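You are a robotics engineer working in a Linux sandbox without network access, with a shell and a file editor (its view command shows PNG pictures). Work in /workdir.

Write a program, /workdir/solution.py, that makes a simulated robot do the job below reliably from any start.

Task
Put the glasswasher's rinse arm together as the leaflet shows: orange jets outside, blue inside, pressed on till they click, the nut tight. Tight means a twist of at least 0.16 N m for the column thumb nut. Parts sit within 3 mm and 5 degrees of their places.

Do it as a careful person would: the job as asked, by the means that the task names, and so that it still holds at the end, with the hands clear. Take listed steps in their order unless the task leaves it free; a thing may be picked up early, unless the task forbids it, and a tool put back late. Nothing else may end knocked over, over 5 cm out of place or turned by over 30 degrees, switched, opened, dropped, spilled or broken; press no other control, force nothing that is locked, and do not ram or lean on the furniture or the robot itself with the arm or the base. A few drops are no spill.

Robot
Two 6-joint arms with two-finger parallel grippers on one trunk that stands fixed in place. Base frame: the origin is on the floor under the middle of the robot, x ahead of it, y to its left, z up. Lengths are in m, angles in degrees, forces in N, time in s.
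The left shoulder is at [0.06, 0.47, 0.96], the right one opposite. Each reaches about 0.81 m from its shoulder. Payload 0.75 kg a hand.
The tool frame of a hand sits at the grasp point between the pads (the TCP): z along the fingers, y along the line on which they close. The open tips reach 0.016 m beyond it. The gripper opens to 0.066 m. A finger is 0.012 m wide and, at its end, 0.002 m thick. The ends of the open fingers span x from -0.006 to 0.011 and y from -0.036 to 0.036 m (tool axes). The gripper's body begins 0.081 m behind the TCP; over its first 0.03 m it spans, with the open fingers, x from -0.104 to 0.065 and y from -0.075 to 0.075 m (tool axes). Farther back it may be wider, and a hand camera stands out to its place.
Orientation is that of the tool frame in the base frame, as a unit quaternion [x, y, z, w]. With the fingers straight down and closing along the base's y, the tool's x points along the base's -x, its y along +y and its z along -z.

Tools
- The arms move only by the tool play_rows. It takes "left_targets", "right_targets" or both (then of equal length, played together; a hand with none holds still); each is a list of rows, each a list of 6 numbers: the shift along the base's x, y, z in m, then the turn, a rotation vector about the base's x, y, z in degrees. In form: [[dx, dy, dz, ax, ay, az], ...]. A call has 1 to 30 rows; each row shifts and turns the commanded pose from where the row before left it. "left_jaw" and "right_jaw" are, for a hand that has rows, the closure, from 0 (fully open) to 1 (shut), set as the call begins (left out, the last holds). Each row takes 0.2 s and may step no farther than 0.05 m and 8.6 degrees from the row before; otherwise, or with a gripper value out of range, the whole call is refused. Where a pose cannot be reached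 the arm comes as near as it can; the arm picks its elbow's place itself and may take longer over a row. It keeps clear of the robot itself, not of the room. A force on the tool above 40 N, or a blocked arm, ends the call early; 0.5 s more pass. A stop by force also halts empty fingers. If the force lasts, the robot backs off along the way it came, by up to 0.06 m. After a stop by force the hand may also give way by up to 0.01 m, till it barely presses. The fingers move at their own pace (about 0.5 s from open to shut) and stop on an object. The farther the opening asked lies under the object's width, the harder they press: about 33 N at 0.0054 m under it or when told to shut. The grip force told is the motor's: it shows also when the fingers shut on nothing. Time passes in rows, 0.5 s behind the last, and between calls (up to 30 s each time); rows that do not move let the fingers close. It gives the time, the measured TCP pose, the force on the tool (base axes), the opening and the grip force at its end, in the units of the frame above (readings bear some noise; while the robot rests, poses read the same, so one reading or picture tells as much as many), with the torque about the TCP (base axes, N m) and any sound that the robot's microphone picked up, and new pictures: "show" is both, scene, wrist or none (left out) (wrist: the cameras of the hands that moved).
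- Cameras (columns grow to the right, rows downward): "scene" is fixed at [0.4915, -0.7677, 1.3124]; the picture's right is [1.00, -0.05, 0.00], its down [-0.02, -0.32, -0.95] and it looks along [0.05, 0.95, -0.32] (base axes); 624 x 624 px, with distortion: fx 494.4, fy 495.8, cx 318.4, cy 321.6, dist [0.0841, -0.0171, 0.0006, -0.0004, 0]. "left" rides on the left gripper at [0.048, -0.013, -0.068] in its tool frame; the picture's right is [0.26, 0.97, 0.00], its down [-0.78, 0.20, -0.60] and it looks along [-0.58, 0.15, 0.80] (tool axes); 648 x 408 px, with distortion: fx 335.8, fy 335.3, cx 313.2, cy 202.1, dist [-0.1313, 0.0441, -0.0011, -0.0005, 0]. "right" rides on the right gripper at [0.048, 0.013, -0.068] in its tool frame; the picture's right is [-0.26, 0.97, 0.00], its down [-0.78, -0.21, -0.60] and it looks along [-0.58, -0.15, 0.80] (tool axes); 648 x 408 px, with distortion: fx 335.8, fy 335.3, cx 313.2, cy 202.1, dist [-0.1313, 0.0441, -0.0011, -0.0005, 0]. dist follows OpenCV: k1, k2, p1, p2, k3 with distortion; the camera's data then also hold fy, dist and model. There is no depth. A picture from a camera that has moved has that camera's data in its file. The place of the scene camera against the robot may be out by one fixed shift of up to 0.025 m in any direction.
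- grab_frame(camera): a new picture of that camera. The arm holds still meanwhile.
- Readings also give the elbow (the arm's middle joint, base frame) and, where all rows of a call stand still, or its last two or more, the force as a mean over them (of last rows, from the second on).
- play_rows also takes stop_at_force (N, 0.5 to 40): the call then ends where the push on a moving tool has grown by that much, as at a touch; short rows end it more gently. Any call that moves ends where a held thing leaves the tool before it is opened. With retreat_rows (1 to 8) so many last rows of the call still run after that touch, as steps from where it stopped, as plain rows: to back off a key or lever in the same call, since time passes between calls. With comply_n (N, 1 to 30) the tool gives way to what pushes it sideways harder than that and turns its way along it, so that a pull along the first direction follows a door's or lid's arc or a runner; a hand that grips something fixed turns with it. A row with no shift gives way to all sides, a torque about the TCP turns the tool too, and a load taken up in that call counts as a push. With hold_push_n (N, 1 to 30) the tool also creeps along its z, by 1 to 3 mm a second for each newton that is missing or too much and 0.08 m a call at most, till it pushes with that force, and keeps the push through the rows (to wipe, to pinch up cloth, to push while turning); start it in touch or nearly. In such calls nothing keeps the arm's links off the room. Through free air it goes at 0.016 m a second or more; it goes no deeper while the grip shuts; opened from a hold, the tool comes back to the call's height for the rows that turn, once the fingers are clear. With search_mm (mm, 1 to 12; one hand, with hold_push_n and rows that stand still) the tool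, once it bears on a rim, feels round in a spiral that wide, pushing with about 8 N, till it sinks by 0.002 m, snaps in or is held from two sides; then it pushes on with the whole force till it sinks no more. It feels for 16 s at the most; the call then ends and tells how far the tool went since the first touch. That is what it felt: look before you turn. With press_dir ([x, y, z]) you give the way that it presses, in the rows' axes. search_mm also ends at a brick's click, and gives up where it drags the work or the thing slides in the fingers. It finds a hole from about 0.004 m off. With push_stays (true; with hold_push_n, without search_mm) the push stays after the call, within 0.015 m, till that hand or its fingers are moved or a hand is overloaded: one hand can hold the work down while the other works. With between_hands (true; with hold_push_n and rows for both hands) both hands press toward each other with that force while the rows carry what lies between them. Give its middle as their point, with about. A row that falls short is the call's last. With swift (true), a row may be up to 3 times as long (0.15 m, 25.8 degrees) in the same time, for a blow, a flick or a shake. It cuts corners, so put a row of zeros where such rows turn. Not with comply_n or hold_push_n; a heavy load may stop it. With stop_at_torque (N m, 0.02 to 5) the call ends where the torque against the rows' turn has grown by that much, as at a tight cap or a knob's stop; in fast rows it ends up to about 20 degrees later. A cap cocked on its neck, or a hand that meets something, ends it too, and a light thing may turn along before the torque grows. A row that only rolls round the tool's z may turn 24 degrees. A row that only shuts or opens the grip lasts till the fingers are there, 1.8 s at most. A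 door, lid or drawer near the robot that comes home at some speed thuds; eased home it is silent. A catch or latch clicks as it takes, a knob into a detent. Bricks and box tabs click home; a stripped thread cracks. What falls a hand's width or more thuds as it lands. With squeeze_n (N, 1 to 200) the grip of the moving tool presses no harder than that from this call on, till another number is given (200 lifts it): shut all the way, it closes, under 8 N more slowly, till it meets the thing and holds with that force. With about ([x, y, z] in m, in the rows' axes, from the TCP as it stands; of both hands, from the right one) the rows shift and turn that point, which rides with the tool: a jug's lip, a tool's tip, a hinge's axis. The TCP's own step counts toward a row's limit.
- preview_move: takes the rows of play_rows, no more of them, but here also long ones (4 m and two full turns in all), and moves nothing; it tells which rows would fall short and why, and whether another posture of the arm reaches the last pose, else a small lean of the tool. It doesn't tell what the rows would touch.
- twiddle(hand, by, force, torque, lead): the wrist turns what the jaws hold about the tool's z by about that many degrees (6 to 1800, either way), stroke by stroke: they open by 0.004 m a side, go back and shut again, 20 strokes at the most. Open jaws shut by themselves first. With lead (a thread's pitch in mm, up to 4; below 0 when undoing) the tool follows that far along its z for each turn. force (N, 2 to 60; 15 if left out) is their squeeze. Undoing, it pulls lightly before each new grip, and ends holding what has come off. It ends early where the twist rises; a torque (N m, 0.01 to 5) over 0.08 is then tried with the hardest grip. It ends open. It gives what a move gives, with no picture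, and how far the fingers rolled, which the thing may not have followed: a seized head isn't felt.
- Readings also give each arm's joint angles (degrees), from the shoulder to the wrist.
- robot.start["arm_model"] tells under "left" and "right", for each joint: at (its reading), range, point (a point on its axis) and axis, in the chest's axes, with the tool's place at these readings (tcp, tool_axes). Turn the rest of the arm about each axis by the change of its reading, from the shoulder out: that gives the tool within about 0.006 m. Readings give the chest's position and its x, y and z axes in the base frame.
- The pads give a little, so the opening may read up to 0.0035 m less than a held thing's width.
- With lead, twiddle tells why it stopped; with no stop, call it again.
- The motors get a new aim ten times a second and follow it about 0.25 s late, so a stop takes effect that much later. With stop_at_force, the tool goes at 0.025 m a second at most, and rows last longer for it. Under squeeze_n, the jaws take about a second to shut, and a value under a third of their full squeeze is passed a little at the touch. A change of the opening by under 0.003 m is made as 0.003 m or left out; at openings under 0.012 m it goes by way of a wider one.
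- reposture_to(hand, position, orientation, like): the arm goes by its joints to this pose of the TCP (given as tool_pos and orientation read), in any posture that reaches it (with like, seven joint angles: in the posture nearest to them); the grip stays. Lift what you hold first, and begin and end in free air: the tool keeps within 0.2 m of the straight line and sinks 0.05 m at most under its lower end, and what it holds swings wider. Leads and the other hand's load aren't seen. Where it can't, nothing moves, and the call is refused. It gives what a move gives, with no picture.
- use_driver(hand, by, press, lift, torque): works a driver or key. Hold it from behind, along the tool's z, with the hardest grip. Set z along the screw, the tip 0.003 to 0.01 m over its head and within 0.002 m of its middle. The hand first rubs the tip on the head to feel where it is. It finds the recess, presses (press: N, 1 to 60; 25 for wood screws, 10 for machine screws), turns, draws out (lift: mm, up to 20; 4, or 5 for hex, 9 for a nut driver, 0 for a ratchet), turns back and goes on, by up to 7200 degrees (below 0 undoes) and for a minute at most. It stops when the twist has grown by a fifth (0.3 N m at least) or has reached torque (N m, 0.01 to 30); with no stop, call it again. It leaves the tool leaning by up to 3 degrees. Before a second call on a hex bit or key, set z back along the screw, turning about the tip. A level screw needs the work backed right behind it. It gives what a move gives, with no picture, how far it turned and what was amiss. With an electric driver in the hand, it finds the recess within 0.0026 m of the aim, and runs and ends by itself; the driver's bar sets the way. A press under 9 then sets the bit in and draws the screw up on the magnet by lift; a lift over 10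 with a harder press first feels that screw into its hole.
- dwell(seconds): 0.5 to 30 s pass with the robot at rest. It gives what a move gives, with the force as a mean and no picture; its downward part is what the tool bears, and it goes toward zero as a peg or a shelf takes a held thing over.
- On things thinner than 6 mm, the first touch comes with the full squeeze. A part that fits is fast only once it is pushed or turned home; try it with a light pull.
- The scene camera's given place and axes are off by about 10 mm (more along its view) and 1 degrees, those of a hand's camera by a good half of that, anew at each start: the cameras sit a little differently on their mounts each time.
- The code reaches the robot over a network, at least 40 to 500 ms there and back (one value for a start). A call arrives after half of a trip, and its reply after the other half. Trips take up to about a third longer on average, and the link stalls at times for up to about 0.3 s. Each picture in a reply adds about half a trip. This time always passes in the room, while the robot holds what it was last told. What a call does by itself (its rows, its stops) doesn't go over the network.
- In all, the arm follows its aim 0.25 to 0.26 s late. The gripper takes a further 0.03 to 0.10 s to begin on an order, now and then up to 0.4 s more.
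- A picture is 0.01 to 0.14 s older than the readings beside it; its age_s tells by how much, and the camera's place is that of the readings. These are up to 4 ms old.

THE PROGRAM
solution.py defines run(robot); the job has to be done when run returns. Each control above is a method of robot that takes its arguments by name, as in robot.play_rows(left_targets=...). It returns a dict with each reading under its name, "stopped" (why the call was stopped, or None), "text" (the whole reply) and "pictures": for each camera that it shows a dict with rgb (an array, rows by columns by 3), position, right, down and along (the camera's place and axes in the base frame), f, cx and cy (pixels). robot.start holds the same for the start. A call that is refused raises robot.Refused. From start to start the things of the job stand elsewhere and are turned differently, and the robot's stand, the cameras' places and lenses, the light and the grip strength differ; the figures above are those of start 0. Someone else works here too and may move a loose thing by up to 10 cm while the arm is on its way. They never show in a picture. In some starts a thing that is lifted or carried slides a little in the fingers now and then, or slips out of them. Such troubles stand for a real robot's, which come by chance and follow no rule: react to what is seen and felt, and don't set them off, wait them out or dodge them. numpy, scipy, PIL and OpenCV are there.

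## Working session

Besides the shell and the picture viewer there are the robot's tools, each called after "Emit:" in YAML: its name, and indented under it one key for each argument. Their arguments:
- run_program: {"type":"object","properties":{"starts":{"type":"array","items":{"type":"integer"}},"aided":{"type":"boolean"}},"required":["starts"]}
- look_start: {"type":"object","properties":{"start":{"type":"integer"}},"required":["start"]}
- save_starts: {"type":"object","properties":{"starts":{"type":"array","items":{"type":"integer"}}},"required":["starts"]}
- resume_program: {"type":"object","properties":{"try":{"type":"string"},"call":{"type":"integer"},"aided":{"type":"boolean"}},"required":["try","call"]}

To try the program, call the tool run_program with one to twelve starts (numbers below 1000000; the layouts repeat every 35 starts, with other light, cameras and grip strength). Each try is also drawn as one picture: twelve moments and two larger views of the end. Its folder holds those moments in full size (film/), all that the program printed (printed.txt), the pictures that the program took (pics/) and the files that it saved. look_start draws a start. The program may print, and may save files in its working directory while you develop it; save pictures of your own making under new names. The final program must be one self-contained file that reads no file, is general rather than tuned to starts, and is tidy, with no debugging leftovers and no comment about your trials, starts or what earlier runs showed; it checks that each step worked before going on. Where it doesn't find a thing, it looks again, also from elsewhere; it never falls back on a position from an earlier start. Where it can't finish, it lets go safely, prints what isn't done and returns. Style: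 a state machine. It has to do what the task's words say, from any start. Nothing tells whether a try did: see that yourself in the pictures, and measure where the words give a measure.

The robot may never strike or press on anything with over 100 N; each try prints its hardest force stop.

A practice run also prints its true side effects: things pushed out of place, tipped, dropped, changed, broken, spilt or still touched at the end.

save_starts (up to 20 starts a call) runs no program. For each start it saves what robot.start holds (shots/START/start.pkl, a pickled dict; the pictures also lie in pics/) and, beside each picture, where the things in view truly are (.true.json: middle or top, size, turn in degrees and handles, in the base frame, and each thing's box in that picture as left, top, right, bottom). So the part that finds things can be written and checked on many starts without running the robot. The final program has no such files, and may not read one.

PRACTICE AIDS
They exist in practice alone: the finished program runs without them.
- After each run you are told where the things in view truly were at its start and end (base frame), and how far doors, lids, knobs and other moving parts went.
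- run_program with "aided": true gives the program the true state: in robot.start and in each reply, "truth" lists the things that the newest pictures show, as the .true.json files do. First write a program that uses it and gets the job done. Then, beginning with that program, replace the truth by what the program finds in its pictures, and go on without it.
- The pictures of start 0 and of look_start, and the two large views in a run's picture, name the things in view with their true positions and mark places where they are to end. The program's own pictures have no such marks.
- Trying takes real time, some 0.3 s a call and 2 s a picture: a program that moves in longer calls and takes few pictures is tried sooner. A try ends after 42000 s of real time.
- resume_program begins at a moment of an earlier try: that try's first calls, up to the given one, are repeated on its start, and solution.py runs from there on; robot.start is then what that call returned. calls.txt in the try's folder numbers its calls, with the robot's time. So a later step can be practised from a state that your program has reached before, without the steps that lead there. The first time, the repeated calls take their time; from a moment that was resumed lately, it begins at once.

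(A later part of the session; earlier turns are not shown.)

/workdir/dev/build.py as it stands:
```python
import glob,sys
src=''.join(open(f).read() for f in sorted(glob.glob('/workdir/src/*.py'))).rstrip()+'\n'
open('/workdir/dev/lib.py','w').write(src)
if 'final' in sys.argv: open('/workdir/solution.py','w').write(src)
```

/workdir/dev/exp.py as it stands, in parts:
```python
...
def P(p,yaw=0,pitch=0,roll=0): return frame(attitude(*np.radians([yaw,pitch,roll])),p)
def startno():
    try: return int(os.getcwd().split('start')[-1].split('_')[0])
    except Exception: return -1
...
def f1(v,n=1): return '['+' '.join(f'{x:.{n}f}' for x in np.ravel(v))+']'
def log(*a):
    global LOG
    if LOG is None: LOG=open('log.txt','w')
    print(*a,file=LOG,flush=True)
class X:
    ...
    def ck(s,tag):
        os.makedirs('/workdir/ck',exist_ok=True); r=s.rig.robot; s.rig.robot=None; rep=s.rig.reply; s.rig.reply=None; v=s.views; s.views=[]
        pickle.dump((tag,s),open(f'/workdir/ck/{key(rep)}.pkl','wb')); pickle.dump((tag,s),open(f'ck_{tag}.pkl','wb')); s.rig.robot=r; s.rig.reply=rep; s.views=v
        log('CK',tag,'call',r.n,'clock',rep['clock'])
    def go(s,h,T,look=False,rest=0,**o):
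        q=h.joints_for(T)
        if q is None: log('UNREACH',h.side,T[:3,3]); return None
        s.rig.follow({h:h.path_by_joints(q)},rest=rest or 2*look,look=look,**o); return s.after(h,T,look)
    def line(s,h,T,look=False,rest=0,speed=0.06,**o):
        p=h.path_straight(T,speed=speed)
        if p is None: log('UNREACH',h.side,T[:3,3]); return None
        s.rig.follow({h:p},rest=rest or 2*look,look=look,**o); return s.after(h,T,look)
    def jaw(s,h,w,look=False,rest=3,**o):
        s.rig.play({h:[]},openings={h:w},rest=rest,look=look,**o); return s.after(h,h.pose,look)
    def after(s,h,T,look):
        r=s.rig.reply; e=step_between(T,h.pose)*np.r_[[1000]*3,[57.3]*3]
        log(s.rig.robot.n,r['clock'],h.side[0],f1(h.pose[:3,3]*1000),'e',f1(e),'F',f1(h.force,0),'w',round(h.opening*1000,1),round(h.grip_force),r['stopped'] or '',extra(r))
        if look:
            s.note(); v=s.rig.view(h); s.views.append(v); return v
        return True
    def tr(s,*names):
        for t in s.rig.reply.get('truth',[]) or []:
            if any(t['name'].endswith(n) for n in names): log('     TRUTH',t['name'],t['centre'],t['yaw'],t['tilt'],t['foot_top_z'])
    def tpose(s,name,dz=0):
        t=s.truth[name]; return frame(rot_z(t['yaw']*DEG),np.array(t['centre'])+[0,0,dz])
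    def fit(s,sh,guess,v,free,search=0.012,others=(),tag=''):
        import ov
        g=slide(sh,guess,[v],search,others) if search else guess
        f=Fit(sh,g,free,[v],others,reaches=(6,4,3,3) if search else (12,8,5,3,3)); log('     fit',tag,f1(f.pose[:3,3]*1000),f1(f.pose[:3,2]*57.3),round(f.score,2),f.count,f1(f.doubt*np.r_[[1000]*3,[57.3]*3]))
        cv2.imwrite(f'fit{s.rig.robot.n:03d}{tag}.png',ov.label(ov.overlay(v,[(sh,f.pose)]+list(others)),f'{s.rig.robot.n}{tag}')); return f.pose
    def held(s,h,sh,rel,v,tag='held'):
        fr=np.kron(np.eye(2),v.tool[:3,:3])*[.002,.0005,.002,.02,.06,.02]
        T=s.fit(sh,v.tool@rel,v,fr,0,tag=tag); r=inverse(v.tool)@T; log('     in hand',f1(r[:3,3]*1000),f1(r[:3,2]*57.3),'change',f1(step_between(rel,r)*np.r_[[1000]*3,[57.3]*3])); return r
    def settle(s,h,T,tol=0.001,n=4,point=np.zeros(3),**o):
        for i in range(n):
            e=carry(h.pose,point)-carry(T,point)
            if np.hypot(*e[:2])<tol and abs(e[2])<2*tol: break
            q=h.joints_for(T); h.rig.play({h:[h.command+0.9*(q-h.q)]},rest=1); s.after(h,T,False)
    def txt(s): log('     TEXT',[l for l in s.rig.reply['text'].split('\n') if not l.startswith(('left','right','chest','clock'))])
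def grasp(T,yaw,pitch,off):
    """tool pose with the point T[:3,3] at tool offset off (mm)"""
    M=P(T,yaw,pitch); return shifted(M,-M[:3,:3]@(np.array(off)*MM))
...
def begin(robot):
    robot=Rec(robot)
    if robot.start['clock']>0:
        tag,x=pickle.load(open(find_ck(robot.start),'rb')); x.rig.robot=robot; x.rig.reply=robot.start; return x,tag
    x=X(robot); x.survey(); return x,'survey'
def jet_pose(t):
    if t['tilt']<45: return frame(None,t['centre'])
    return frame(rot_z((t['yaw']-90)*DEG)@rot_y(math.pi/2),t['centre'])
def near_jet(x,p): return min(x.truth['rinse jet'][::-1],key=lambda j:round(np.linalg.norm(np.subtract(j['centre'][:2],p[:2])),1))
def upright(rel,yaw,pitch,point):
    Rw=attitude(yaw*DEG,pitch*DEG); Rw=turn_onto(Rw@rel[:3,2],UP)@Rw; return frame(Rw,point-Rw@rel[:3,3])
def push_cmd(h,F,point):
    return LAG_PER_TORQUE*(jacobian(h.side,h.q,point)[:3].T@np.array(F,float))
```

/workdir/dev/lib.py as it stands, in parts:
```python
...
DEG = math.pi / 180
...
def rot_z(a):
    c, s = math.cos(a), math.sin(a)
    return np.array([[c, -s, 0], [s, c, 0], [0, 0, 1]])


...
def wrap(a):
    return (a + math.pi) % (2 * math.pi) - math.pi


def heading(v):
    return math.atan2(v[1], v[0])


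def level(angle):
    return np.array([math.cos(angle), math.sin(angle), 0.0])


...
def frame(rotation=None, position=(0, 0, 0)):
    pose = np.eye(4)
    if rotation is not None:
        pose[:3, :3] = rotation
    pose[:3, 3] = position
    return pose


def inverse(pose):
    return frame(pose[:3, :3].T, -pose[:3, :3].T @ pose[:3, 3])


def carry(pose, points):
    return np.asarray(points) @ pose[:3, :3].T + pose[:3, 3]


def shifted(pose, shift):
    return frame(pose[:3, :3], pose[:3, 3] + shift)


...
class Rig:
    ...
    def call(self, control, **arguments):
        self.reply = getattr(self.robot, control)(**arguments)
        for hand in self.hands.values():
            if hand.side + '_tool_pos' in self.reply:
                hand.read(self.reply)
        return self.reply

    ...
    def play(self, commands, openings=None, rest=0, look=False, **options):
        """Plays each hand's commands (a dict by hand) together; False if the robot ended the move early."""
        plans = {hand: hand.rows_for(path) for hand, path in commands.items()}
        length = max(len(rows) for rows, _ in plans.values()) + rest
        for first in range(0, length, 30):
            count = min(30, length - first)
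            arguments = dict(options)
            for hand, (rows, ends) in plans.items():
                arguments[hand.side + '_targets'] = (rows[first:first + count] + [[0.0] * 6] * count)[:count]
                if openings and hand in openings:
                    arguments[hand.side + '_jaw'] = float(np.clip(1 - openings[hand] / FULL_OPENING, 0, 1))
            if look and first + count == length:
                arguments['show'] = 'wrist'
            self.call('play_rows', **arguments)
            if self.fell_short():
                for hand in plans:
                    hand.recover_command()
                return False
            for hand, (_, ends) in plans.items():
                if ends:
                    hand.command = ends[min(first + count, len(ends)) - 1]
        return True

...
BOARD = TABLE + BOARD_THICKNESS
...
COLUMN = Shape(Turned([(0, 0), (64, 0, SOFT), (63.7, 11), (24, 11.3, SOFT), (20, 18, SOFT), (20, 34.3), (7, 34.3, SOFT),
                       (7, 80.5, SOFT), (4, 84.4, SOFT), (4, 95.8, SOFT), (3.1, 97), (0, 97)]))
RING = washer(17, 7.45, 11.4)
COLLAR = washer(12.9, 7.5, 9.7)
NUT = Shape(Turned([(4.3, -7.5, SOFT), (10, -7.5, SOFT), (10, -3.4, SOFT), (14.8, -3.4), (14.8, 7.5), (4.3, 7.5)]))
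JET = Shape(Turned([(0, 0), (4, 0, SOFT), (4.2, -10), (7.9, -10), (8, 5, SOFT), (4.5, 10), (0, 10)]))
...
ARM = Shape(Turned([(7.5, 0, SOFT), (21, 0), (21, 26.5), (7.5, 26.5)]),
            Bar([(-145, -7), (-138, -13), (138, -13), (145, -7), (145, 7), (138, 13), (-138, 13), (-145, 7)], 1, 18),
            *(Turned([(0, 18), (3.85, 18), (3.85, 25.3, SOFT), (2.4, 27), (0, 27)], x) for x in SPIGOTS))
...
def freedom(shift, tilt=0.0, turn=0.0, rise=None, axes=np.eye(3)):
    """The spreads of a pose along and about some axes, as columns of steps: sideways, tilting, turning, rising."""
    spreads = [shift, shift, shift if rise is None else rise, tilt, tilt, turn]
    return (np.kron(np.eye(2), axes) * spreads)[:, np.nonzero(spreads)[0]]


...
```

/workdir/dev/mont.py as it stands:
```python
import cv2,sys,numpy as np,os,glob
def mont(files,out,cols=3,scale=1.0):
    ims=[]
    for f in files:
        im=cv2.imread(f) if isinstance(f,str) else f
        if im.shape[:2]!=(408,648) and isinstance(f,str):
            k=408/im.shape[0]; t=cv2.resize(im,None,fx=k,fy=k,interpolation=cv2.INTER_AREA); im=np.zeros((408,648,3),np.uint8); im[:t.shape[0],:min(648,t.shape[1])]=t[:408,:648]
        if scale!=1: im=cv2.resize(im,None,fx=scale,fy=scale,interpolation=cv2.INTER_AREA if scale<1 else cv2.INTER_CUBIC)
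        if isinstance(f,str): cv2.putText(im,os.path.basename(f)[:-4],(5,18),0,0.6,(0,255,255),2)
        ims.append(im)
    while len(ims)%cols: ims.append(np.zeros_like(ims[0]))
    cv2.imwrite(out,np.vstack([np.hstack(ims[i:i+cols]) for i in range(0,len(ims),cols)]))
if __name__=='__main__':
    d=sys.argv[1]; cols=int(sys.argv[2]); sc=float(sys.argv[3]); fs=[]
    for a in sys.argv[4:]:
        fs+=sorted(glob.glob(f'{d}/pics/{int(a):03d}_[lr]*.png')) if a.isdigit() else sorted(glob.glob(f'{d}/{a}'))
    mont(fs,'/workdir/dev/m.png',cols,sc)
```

View /workdir/runs/010_start3/film.png

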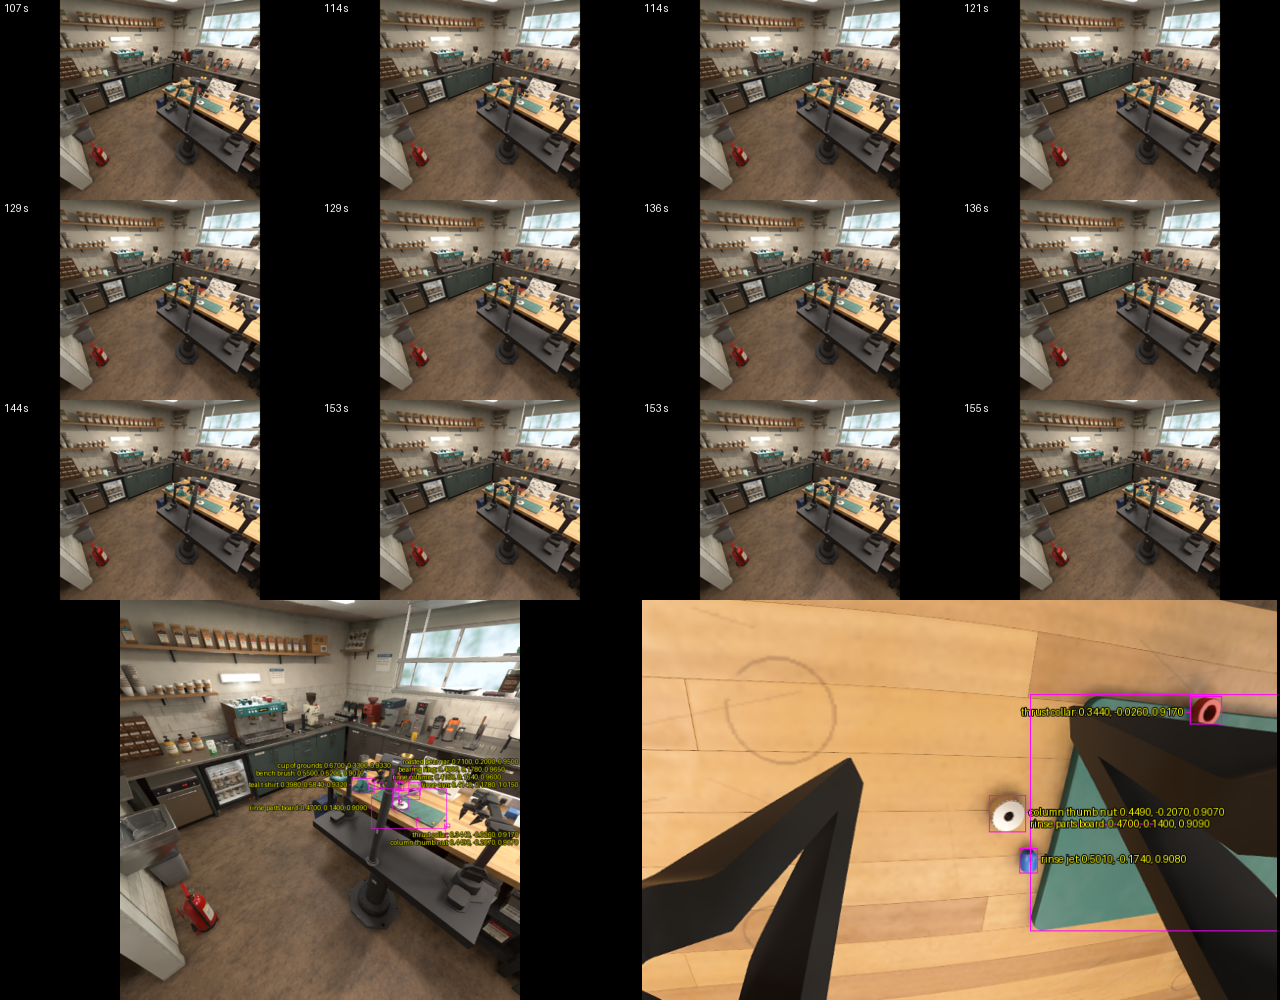

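```bash
cd /workdir; ls runs/010_start3/pics | head -40; tail -25 runs/008_start3/log.txt | cut -c1-200; python3 dev/mont.py runs/010_start3 3 0.75 'pics/*_left.png'
```

```text
090_left.json
090_left.png
092_left.json
092_left.png
093_left.json
093_left.png
095_left.json
095_left.png
099_left.json
099_left.png
100_left.json
100_left.png
102_left.json
102_left.png
103_left.json
103_left.png
108_left.json
108_left.png
109_left.json
109_left.png
111_left.json
111_left.png
113_left.json
113_left.png
56 115.5 left at [414.65 171.81 998.13] err [-0.3   1.16  0.94 -0.04 -0.31  0.12] F [ 8.3 -6.2  3.7] w 41.1 33.1  {'stops so far': '1, the hardest at 40 N'}
     fit held [414.55 173.5  973.4 ] [-0.19  0.08 57.3 ] 0.73 175 [0.15 0.3  0.3  0.15 0.44 0.1 ]
     in hand [ 5.85  0.29 24.08] [ -9.59  -0.66 -56.49] change [-0.09 -0.    0.1   0.11 -0.03 -0.03]
     TRUTH rinse column [0.413, 0.173, 0.96] -91.0 0 [0.912, 1.009]
     TRUTH bearing ring [0.413, 0.174, 0.954] 150.0 0 [0.948, 0.96]
     TRUTH rinse arm [0.413, 0.174, 0.988] -83.0 0 [0.974, 1.002]
     TRUTH column thumb nut [0.449, -0.207, 0.907] 30.0 0 [0.9, 0.915]
57 117.4 left at [414.9  171.82 987.54] err [-0.05  1.16  4.85 -0.31 -0.7   0.08] F [ 3.  -2.3  4.4] w 41.1 33.3  {'stops so far': '1, the hardest at 40 N'}
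     fit held [414.96 173.39 962.77] [-0.63  0.37 57.3 ] 0.72 175 [0.16 0.31 0.31 0.16 0.46 0.11]
     in hand [ 5.85  0.28 24.11] [ -9.57  -0.7  -56.49] change [-0.09 -0.02  0.14  0.08 -0.05 -0.02]
     TRUTH rinse column [0.413, 0.173, 0.96] -91.0 0 [0.912, 1.009]
     TRUTH bearing ring [0.413, 0.174, 0.954] 150.0 0 [0.948, 0.96]
     TRUTH rinse arm [0.413, 0.174, 0.978] -83.0 1 [0.963, 0.992]
     TRUTH column thumb nut [0.449, -0.207, 0.907] 30.0 0 [0.9, 0.915]
58 119.1 left at [414.2  172.21 987.61] err [0. 0. 0. 0. 0. 0.] F [-1.9  1.4  1.1] w 53.0 0.0  {'stops so far': '1, the hardest at 40 N'}
     TRUTH rinse column [0.413, 0.173, 0.96] -91.0 0 [0.912, 1.009]
     TRUTH bearing ring [0.414, 0.174, 0.954] 150.0 0 [0.948, 0.96]
     TRUTH rinse arm [0.414, 0.174, 0.973] -84.0 0 [0.96, 0.987]
     TRUTH column thumb nut [0.449, -0.207, 0.907] 30.0 0 [0.9, 0.915]
59 121.8 left at [ 413.69  173.3  1084.71] err [-0.51  1.09  7.1  -0.44 -0.79  0.31] F [-11.5   8.5  -7.4] w 53.0 0.1  {'stops so far': '1, the hardest at 40 N'}
     TRUTH rinse column [0.413, 0.173, 0.96] -91.0 0 [0.912, 1.009]
     TRUTH bearing ring [0.414, 0.174, 0.954] 150.0 0 [0.948, 0.96]
     TRUTH rinse arm [0.414, 0.174, 0.973] -84.0 0 [0.96, 0.987]
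     TRUTH column thumb nut [0.449, -0.207, 0.907] 30.0 0 [0.9, 0.915]
CK arm call 59 clock 121.8
```

View /workdir/dev/m.png

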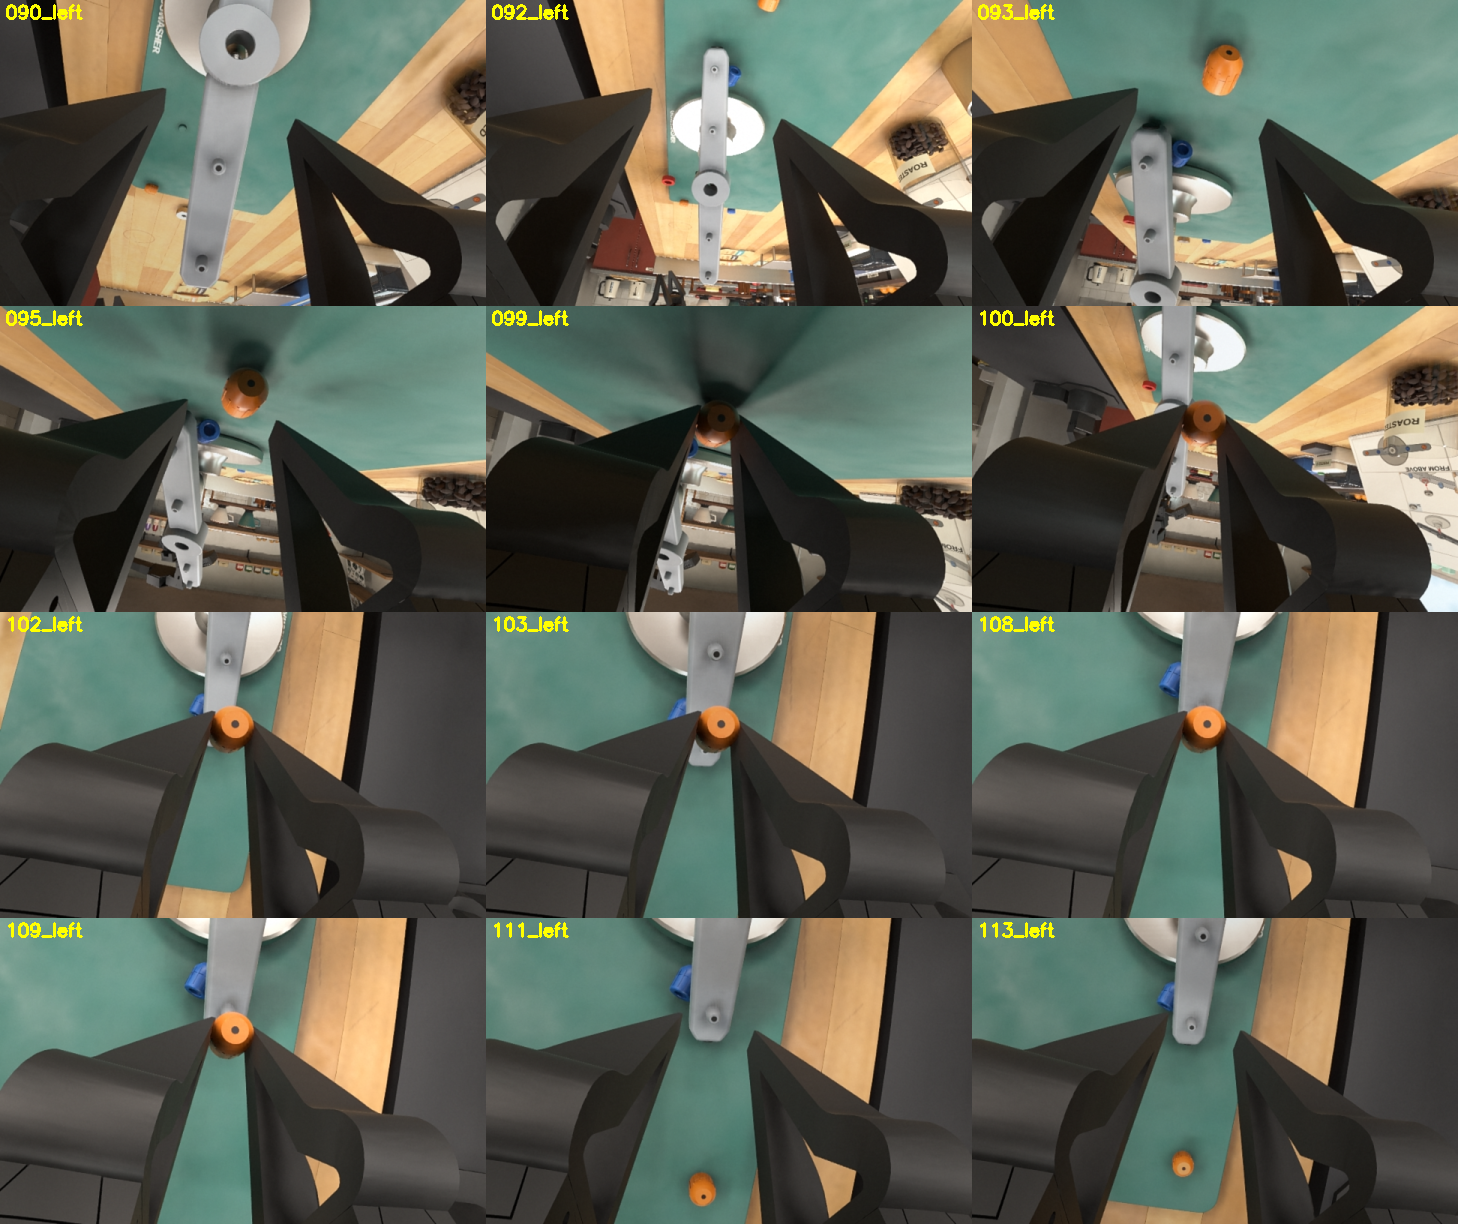

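View /workdir/dev/leaf0.png

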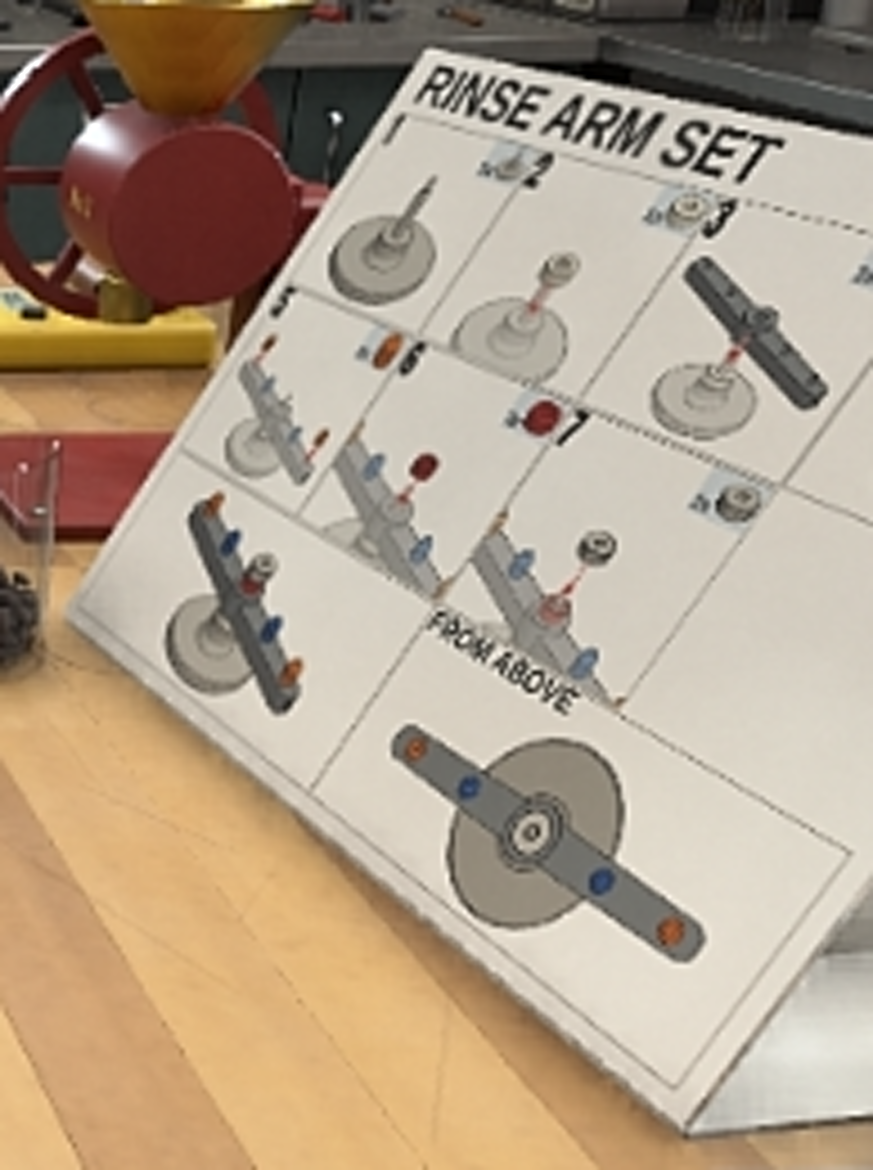

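```bash
cd /workdir; cat runs/008_start3/solution.py; cat shots/3/pics/*scene.true.json 2>/dev/null | head -50; ls shots/3 shots/3/*
```

```text
import sys; sys.path.insert(0,'/workdir/dev')
from exp import *
def run(robot):
    x,tag=begin(robot); rig=x.rig; L,R=x.L,x.R; robot=rig.robot
    # column
    C=x.tpose('rinse column'); C[2,3]=BOARD
    v=x.go(L,P(C[:3,3]+[0,0,0.14],-40,5),look=True); C=x.fit(COLUMN,C,v,freedom(0.004,rise=0.002),tag='col')
    G=grasp(C[:3,3]+[0,0,0.062],-40,10,[3,0,4])
    x.jaw(L,0.04); x.line(L,G); x.settle(L,G); x.jaw(L,0,look=True,rest=5); rig.call('dwell',seconds=1); x.after(L,G,False)
    x.line(L,shifted(G,[0,0,0.03]),look=True,speed=0.03); x.tr('column'); rig.call('dwell',seconds=2); x.after(L,G,False)
    d=np.array([-0.01,-0.06,0])*0+[-0.005,0.055,0]
    x.line(L,shifted(G,d+[0,0,0.03]),look=True,speed=0.04); x.tr('column')
    x.line(L,shifted(G,d+[0,0,0.0]),look=True,speed=0.03); x.tr('column'); x.jaw(L,0.04,look=True); x.tr('column')
    x.line(L,shifted(G,d+[0,0,0.07])); v=x.jaw(L,0.066,look=True); C=x.fit(COLUMN,shifted(C,d),v,freedom(0.004,rise=0.002),tag='col'); x.tr('column'); x.C=C; x.ck('col')
    # ring
    T=x.tpose('bearing ring'); x.go(L,P(T[:3,3]+[0,0,0.12],-20,0),look=True); T=x.tpose('bearing ring')
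    v=x.line(L,P(T[:3,3]+[0,0,0.05],-20,0),look=True); T=x.tpose('bearing ring'); T=x.fit(RING,T,v,freedom(0.004,rise=0.002),tag='ring')
    G=grasp(T[:3,3],-20,0,[3.4,0,12.5]); x.jaw(L,0.05); x.line(L,shifted(G,[0,0,0.006])); x.settle(L,shifted(G,[0,0,0.006])); x.line(L,G,speed=0.02); x.settle(L,G)
    rel=inverse(L.pose)@T; rel[1,3]=0; v=x.jaw(L,0,look=True,rest=5); rel=x.held(L,RING,rel,v)
    v=x.line(L,shifted(G,[0,0,0.12]),look=True); rel=x.held(L,RING,rel,v)
    def put(rel,sh,yaw,C,top,seat,others,R0=None):
        def tool(z,dx=0):
            Rw=rot_z(yaw*DEG)@R0; Rw=turn_onto(Rw@rel[:3,2],UP)@Rw; M=frame(Rw); return frame(Rw,C[:3,3]+[0,0,z]+dx*level(yaw*DEG)-Rw@rel[:3,3])
        v=x.go(L,tool(top+0.025,0.025),look=True); rel=x.held(L,sh,rel,v); C=x.fit(COLUMN,C,v,freedom(0.004,rise=0.002),others=[(sh,v.tool@rel)]+others,tag='col')
        x.line(L,tool(top+0.008)); x.settle(L,tool(top+0.008),0.0008)
        v=x.line(L,tool(top-0.008),look=True,speed=0.02); x.settle(L,tool(top-0.008),0.0008)
        for z in np.linspace(top-0.02,seat+0.002,3):
            v=x.line(L,tool(z),look=True,speed=0.02); rel2=x.held(L,sh,rel,v); x.tr('ring','arm','column')
        x.jaw(L,L.opening+0.012,look=True); x.tr('ring','arm','column'); x.line(L,shifted(L.pose,[0,0,0.09]),look=True); x.tr('ring','arm','column'); return C
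    C=put(rel,RING,-35,C,0.097+0.006,0.034+0.006,[],attitude(0)); x.C=C; x.ck('ring')
    # arm
    A=x.tpose('rinse arm'); A[2,3]=BOARD; yaw=math.degrees(wrap(heading(A[:3,0])*2+math.pi)/2)
    x.jaw(L,0.066); v=x.go(L,P(A[:3,3]+[0,0,0.08],yaw,20),look=True); A=x.tpose('rinse arm'); A[2,3]=BOARD; A=x.fit(ARM,A,v,freedom(0.004,rise=0.002,turn=0.03),tag='arm')
    yaw=math.degrees(heading(A[:3,0]*-np.sign(A[1,0])))
    G=grasp(A[:3,3]+[0,0,0.016],yaw,10,[3.4,0,8]); log(yaw,G)
    x.go(L,shifted(G,[0,0,0.04])); x.line(L,G); x.settle(L,G); rel=inverse(L.pose)@A; rel[1,3]=0; v=x.jaw(L,0,look=True,rest=5); rel=x.held(L,ARM,rel,v)
    v=x.line(L,shifted(G,[-0.02,0,0.05]),look=True); rel=x.held(L,ARM,rel,v); x.tr('arm');  x.line(L,shifted(G,[-0.08,0,0.115]))
    C=put(rel,ARM,yaw,C,0.097,0.046,[(RING,shifted(C,[0,0,0.04]))],attitude(0,10*DEG)); x.C=C; x.ck('arm')
{"time_s": 0.0, "things": [{"name": "rinse column", "centre": [0.43, 0.14, 0.96], "size": [0.128, 0.128, 0.097], "yaw": -90.0, "tilt": 0, "foot_top_z": [0.912, 1.009], "box": [431, 307, 455, 328]}, {"name": "bearing ring", "centre": [0.427, 0.394, 0.918], "size": [0.034, 0.034, 0.012], "yaw": 165.0, "tilt": 0, "foot_top_z": [0.912, 0.924], "box": [401, 301, 407, 305]}, {"name": "rinse arm", "centre": [0.556, 0.161, 0.925], "size": [0.292, 0.042, 0.027], "yaw": -84.0, "tilt": 0, "foot_top_z": [0.912, 0.939], "box": [427, 299, 476, 322]}, {"name": "thrust collar", "centre": [0.344, -0.026, 0.917], "size": [0.026, 0.026, 0.01], "yaw": 143.0, "tilt": 0, "foot_top_z": [0.912, 0.922], "box": [461, 339, 467, 344]}, {"name": "rinse jet", "centre": [0.379, -0.131, 0.92], "size": [0.016, 0.016, 0.02], "yaw": -96.0, "tilt": 90, "foot_top_z": [0.91, 0.93]}, {"name": "rinse jet", "centre": [0.501, -0.174, 0.908], "size": [0.016, 0.016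, 0.02], "yaw": -166.0, "tilt": 90, "foot_top_z": [0.9, 0.916]}, {"name": "column thumb nut", "centre": [0.449, -0.207, 0.907], "size": [0.03, 0.03, 0.015], "yaw": 30.0, "tilt": 0, "foot_top_z": [0.9, 0.915], "box": [506, 349, 514, 354]}, {"name": "rinse parts board", "centre": [0.47, 0.14, 0.909], "size": [0.58, 0.255, 0.019], "yaw": -90.0, "tilt": 0, "foot_top_z": [0.9, 0.919], "box": [392, 292, 509, 356]}]}shots/3/start.pkl

shots/3:
pics
start.pkl

shots/3/pics:
000_left.json
000_left.png
000_left.true.json
000_right.json
000_right.png
000_right.true.json
000_scene.json
000_scene.png
000_scene.true.json
```

```bash
cd /workdir; cat >> dev/exp.py <<'EOF'
FL=freedom(0.004,rise=0.002)
def pick_washer(x,h,name,sh,yaw,pitch,w,off=(3.4,0,12.5),lift=0.12,dz=0):
    T=x.tpose(name); x.go(h,grasp(T[:3,3]+[0,0,0.12],yaw,pitch,off),look=True); T=x.tpose(name)
    v=x.line(h,grasp(T[:3,3]+[0,0,0.04],yaw,pitch,off),look=True); T=x.tpose(name); T=x.fit(sh,T,v,FL,tag=name[-4:].strip())
    G=grasp(T[:3,3]+[0,0,dz],yaw,pitch,off); x.jaw(h,w); x.line(h,shifted(G,[0,0,0.006])); x.settle(h,shifted(G,[0,0,0.006])); x.line(h,G,speed=0.02); x.settle(h,G)
    rel=inverse(h.pose)@T; rel[1,3]=0; v=x.jaw(h,0,look=True,rest=5); rel=x.held(h,sh,rel,v)
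    v=x.line(h,shifted(G,[0,0,lift]),look=True); return x.held(h,sh,rel,v)
def put(x,h,rel,sh,yaw,pitch,C,top,seat,others,refit=True,release=True):
    tool=lambda z,dx=0: upright(rel,yaw,pitch,C[:3,3]+[0,0,z]+dx*level(yaw*DEG))
    v=x.go(h,tool(top+0.025,0.025*refit),look=True); rel=x.held(h,sh,rel,v)
    if refit: C=x.fit(COLUMN,C,v,FL,others=[(sh,v.tool@rel)]+others,tag='col')
    x.line(h,tool(top+0.008)); x.settle(h,tool(top+0.008),0.0008)
    if top-seat>0.015:
        v=x.line(h,tool(top-0.008),look=True,speed=0.02); x.settle(h,tool(top-0.008),0.0008)
    x.line(h,tool(seat+0.002),speed=0.02); x.settle(h,tool(seat+0.002),0.001,2); v=x.jaw(h,0,look=True,rest=1); x.held(h,sh,rel,v); x.tr('ring','arm','column','collar','nut')
    if release: x.jaw(h,h.opening+0.012,look=True); x.line(h,shifted(h.pose,[0,0,0.06]),look=True); x.tr('ring','arm','column','collar','nut')
    return C
def mount_arm(x,h,C,yaw2=None):
    A=x.tpose('rinse arm'); A[2,3]=BOARD; yaw=math.degrees(wrap(heading(A[:3,0])*2+math.pi)/2); yaw=yaw if yaw<0 else yaw-180
    if yaw>-45: yaw-=0
    x.jaw(h,0.066); yaw=math.degrees(heading(A[:3,0]*-np.sign(A[1,0]))); x.go(h,P(A[:3,3]+[-0.04,0,0.16],yaw,20)); v=x.go(h,P(A[:3,3]+[0,0,0.08],yaw,20),look=True); A=x.tpose('rinse arm'); A[2,3]=BOARD; A=x.fit(ARM,A,v,freedom(0.004,rise=0.002,turn=0.03),tag='arm')
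    yaw=math.degrees(heading(A[:3,0]*-np.sign(A[1,0])))
    G=grasp(A[:3,3]+[0,0,0.016],yaw,10,[3.4,0,8])
    x.go(h,shifted(G,[0,0,0.04])); x.line(h,G); x.settle(h,G); rel=inverse(h.pose)@A; rel[1,3]=0; v=x.jaw(h,0,look=True,rest=5); rel=x.held(h,ARM,rel,v)
    v=x.line(h,shifted(G,[-0.02,0,0.05]),look=True); rel=x.held(h,ARM,rel,v);  x.line(h,shifted(G,[-0.08,0,0.125]))
    put(x,h,rel,ARM,yaw if yaw2 is None else yaw2,10,C,0.097,0.049,[],refit=False)
    A=x.tpose('rinse arm'); A[:3,3]=C[:3,3]+[0,0,0.049]; return x.fit(ARM,A,x.views[-1],freedom(0.002,rise=0.002,turn=0.03),tag='armon')
EOF
cat > solution.py <<'EOF'
import sys; sys.path.insert(0,'/workdir/dev')
from exp import *
def run(robot):
    x,tag=begin(robot); rig=x.rig; L,R=x.L,x.R; robot=rig.robot; lay=startno()%35
    C=x.tpose('rinse column'); C[2,3]=BOARD
    rel=pick_washer(x,L,'bearing ring',RING,-20,0,0.05)
    C=put(x,L,rel,RING,-35,0,C,0.103,0.042,[]); x.C=C
    A=mount_arm(x,L,C,None if lay==3 else -55); x.A=A; x.ck('arm')
    (jet if lay==3 else nut)(x,rig,L,R,A,C)
def nut(x,rig,L,R,A,C):
    oth=[(ARM,A)]
    rel=pick_washer(x,L,'thrust collar',COLLAR,-20,0,0.042)
    C=put(x,L,rel,COLLAR,-35,0,C,0.102,0.080,oth); oth.append((COLLAR,shifted(C,[0,0,0.081])))
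    x.go(L,P([0.36,0.03,1.06],-70,20))
    rel=pick_washer(x,L,'column thumb nut',NUT,-90,15,0.046,off=(3.4,0,10),dz=0.001); x.rel=rel
    C=put(x,L,rel,NUT,-55,15,C,0.1045,0.1015,oth,release=False); x.C=C; x.ck('nuton')
    c0=L.command.copy()
    for F in (3,6):
        rig.play({L:[c0+push_cmd(L,[0,0,-F],rel[:3,3])]},rest=2,look=True); log('F',F); v=x.after(L,L.pose,True); x.held(L,NUT,rel,v); x.tr('nut'); x.txt()
    rig.play({L:[c0]},rest=2); x.jaw(L,0.045,look=True); x.tr('nut')
    G=grasp(C[:3,3]+[0,0,0.104],-55,0,[3.4,0,10]); v=x.line(L,shifted(G,[0,0,0.025]),look=True); N=x.fit(NUT,shifted(C,[0,0,0.103]),v,FL,tag='nut'); x.tr('nut')
    G=P(N[:3,3]+[0,0,0.011],-55,0); x.line(L,G,speed=0.02); x.settle(L,G,0.0008); x.jaw(L,0.036,look=True); x.ck('pretw')
    for k in range(6):
        rig.call('twiddle',hand='left',by=720 if k else 180,lead=1.25,force=15,torque=0.25); x.after(L,G,False); x.txt(); log(f1(np.degrees(L.q)),f1(np.degrees(L.command)))
        rig.call('play_rows',left_targets=[[0]*6],show='wrist'); x.after(L,G,True); x.tr('nut','column','collar','arm')
def jet(x,rig,L,R,A,C):
    if A[1,0]<0: A=A@frame(rot_z(math.pi))
    x.go(L,P([0.40,0.36,1.08],-95,20),look=True)
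    J=jet_pose(near_jet(x,[0.433,0.347])); yaw=math.degrees(heading(-J[:3,2]))
    v=x.go(L,grasp(J[:3,3]+[0,0,0.03],yaw,25,[3,0,12]),look=True); J=x.fit(JET,jet_pose(near_jet(x,J[:3,3])),v,freedom(0.004,rise=0.002,turn=0.1),tag='jet'); yaw=math.degrees(heading(-J[:3,2]))
    G=grasp(J[:3,3]+[0,0,0.0],yaw,48,[5,0,10]); x.jaw(L,0.036)
    v=x.line(L,shifted(G,[0,0,0.012]),look=True); J=x.fit(JET,J,v,freedom(0.004,rise=0.002,turn=0.1),tag='jet'); yaw=math.degrees(heading(-J[:3,2])); G=grasp(J[:3,3],yaw,48,[5,0,10])
    x.line(L,G,speed=0.02); x.settle(L,G,0.0012,2); rel=inverse(L.pose)@J; rel[1,3]=0; v=x.jaw(L,0,look=True,rest=5); rel=x.held(L,JET,rel,v)
    v=x.line(L,shifted(G,[0,0.03,0.14]),look=True); rel=x.held(L,JET,rel,v); x.rel=rel
    yw=90; S=0.127
    v=x.go(L,upright(rel,yw,-42,carry(A,[S,0,0.1])),look=True); rel=x.held(L,JET,rel,v)
    v=x.line(L,upright(rel,yw,-42,carry(A,[S,0,0.05])+0.02*level(yw*DEG)),look=True); rel=x.held(L,JET,rel,v)
    A=x.fit(ARM,A,v,freedom(0.003,rise=0.002,turn=0.02),others=[(JET,v.tool@rel)],tag='arm'); x.tr('arm','jet')
    T=lambda z:upright(rel,yw,-42,carry(A,[S,0,z+0.01]))
    x.line(L,T(0.032)); x.settle(L,T(0.032),0.0008); x.A=A; x.rel=rel; x.ck('hover')
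    v=x.line(L,T(0.025),look=True,speed=0.015); x.held(L,JET,rel,v); x.tr('arm','jet','column')
    c0=L.command.copy()
    for F in (3,6,9,12,15,18,22,26,30):
        rig.play({L:[c0+push_cmd(L,[0,0,-F],rel[:3,3])]},rest=2,look=True); log('F',F); v=x.after(L,T(0.018),True); x.held(L,JET,rel,v); x.tr('arm','jet','column'); x.txt()
        if 'click' in rig.reply['text'] or max(t['tilt'] for t in rig.reply['truth'] if t['name'] in('rinse arm','rinse column'))>5: break
    rig.play({L:[c0]},rest=2); x.jaw(L,0.03,look=True); x.line(L,shifted(L.pose,[0,0,0.04]),look=True); x.tr('arm','jet','column'); x.ck('jet1')
EOF
python3 dev/build.py
```

```text
(no output)
```

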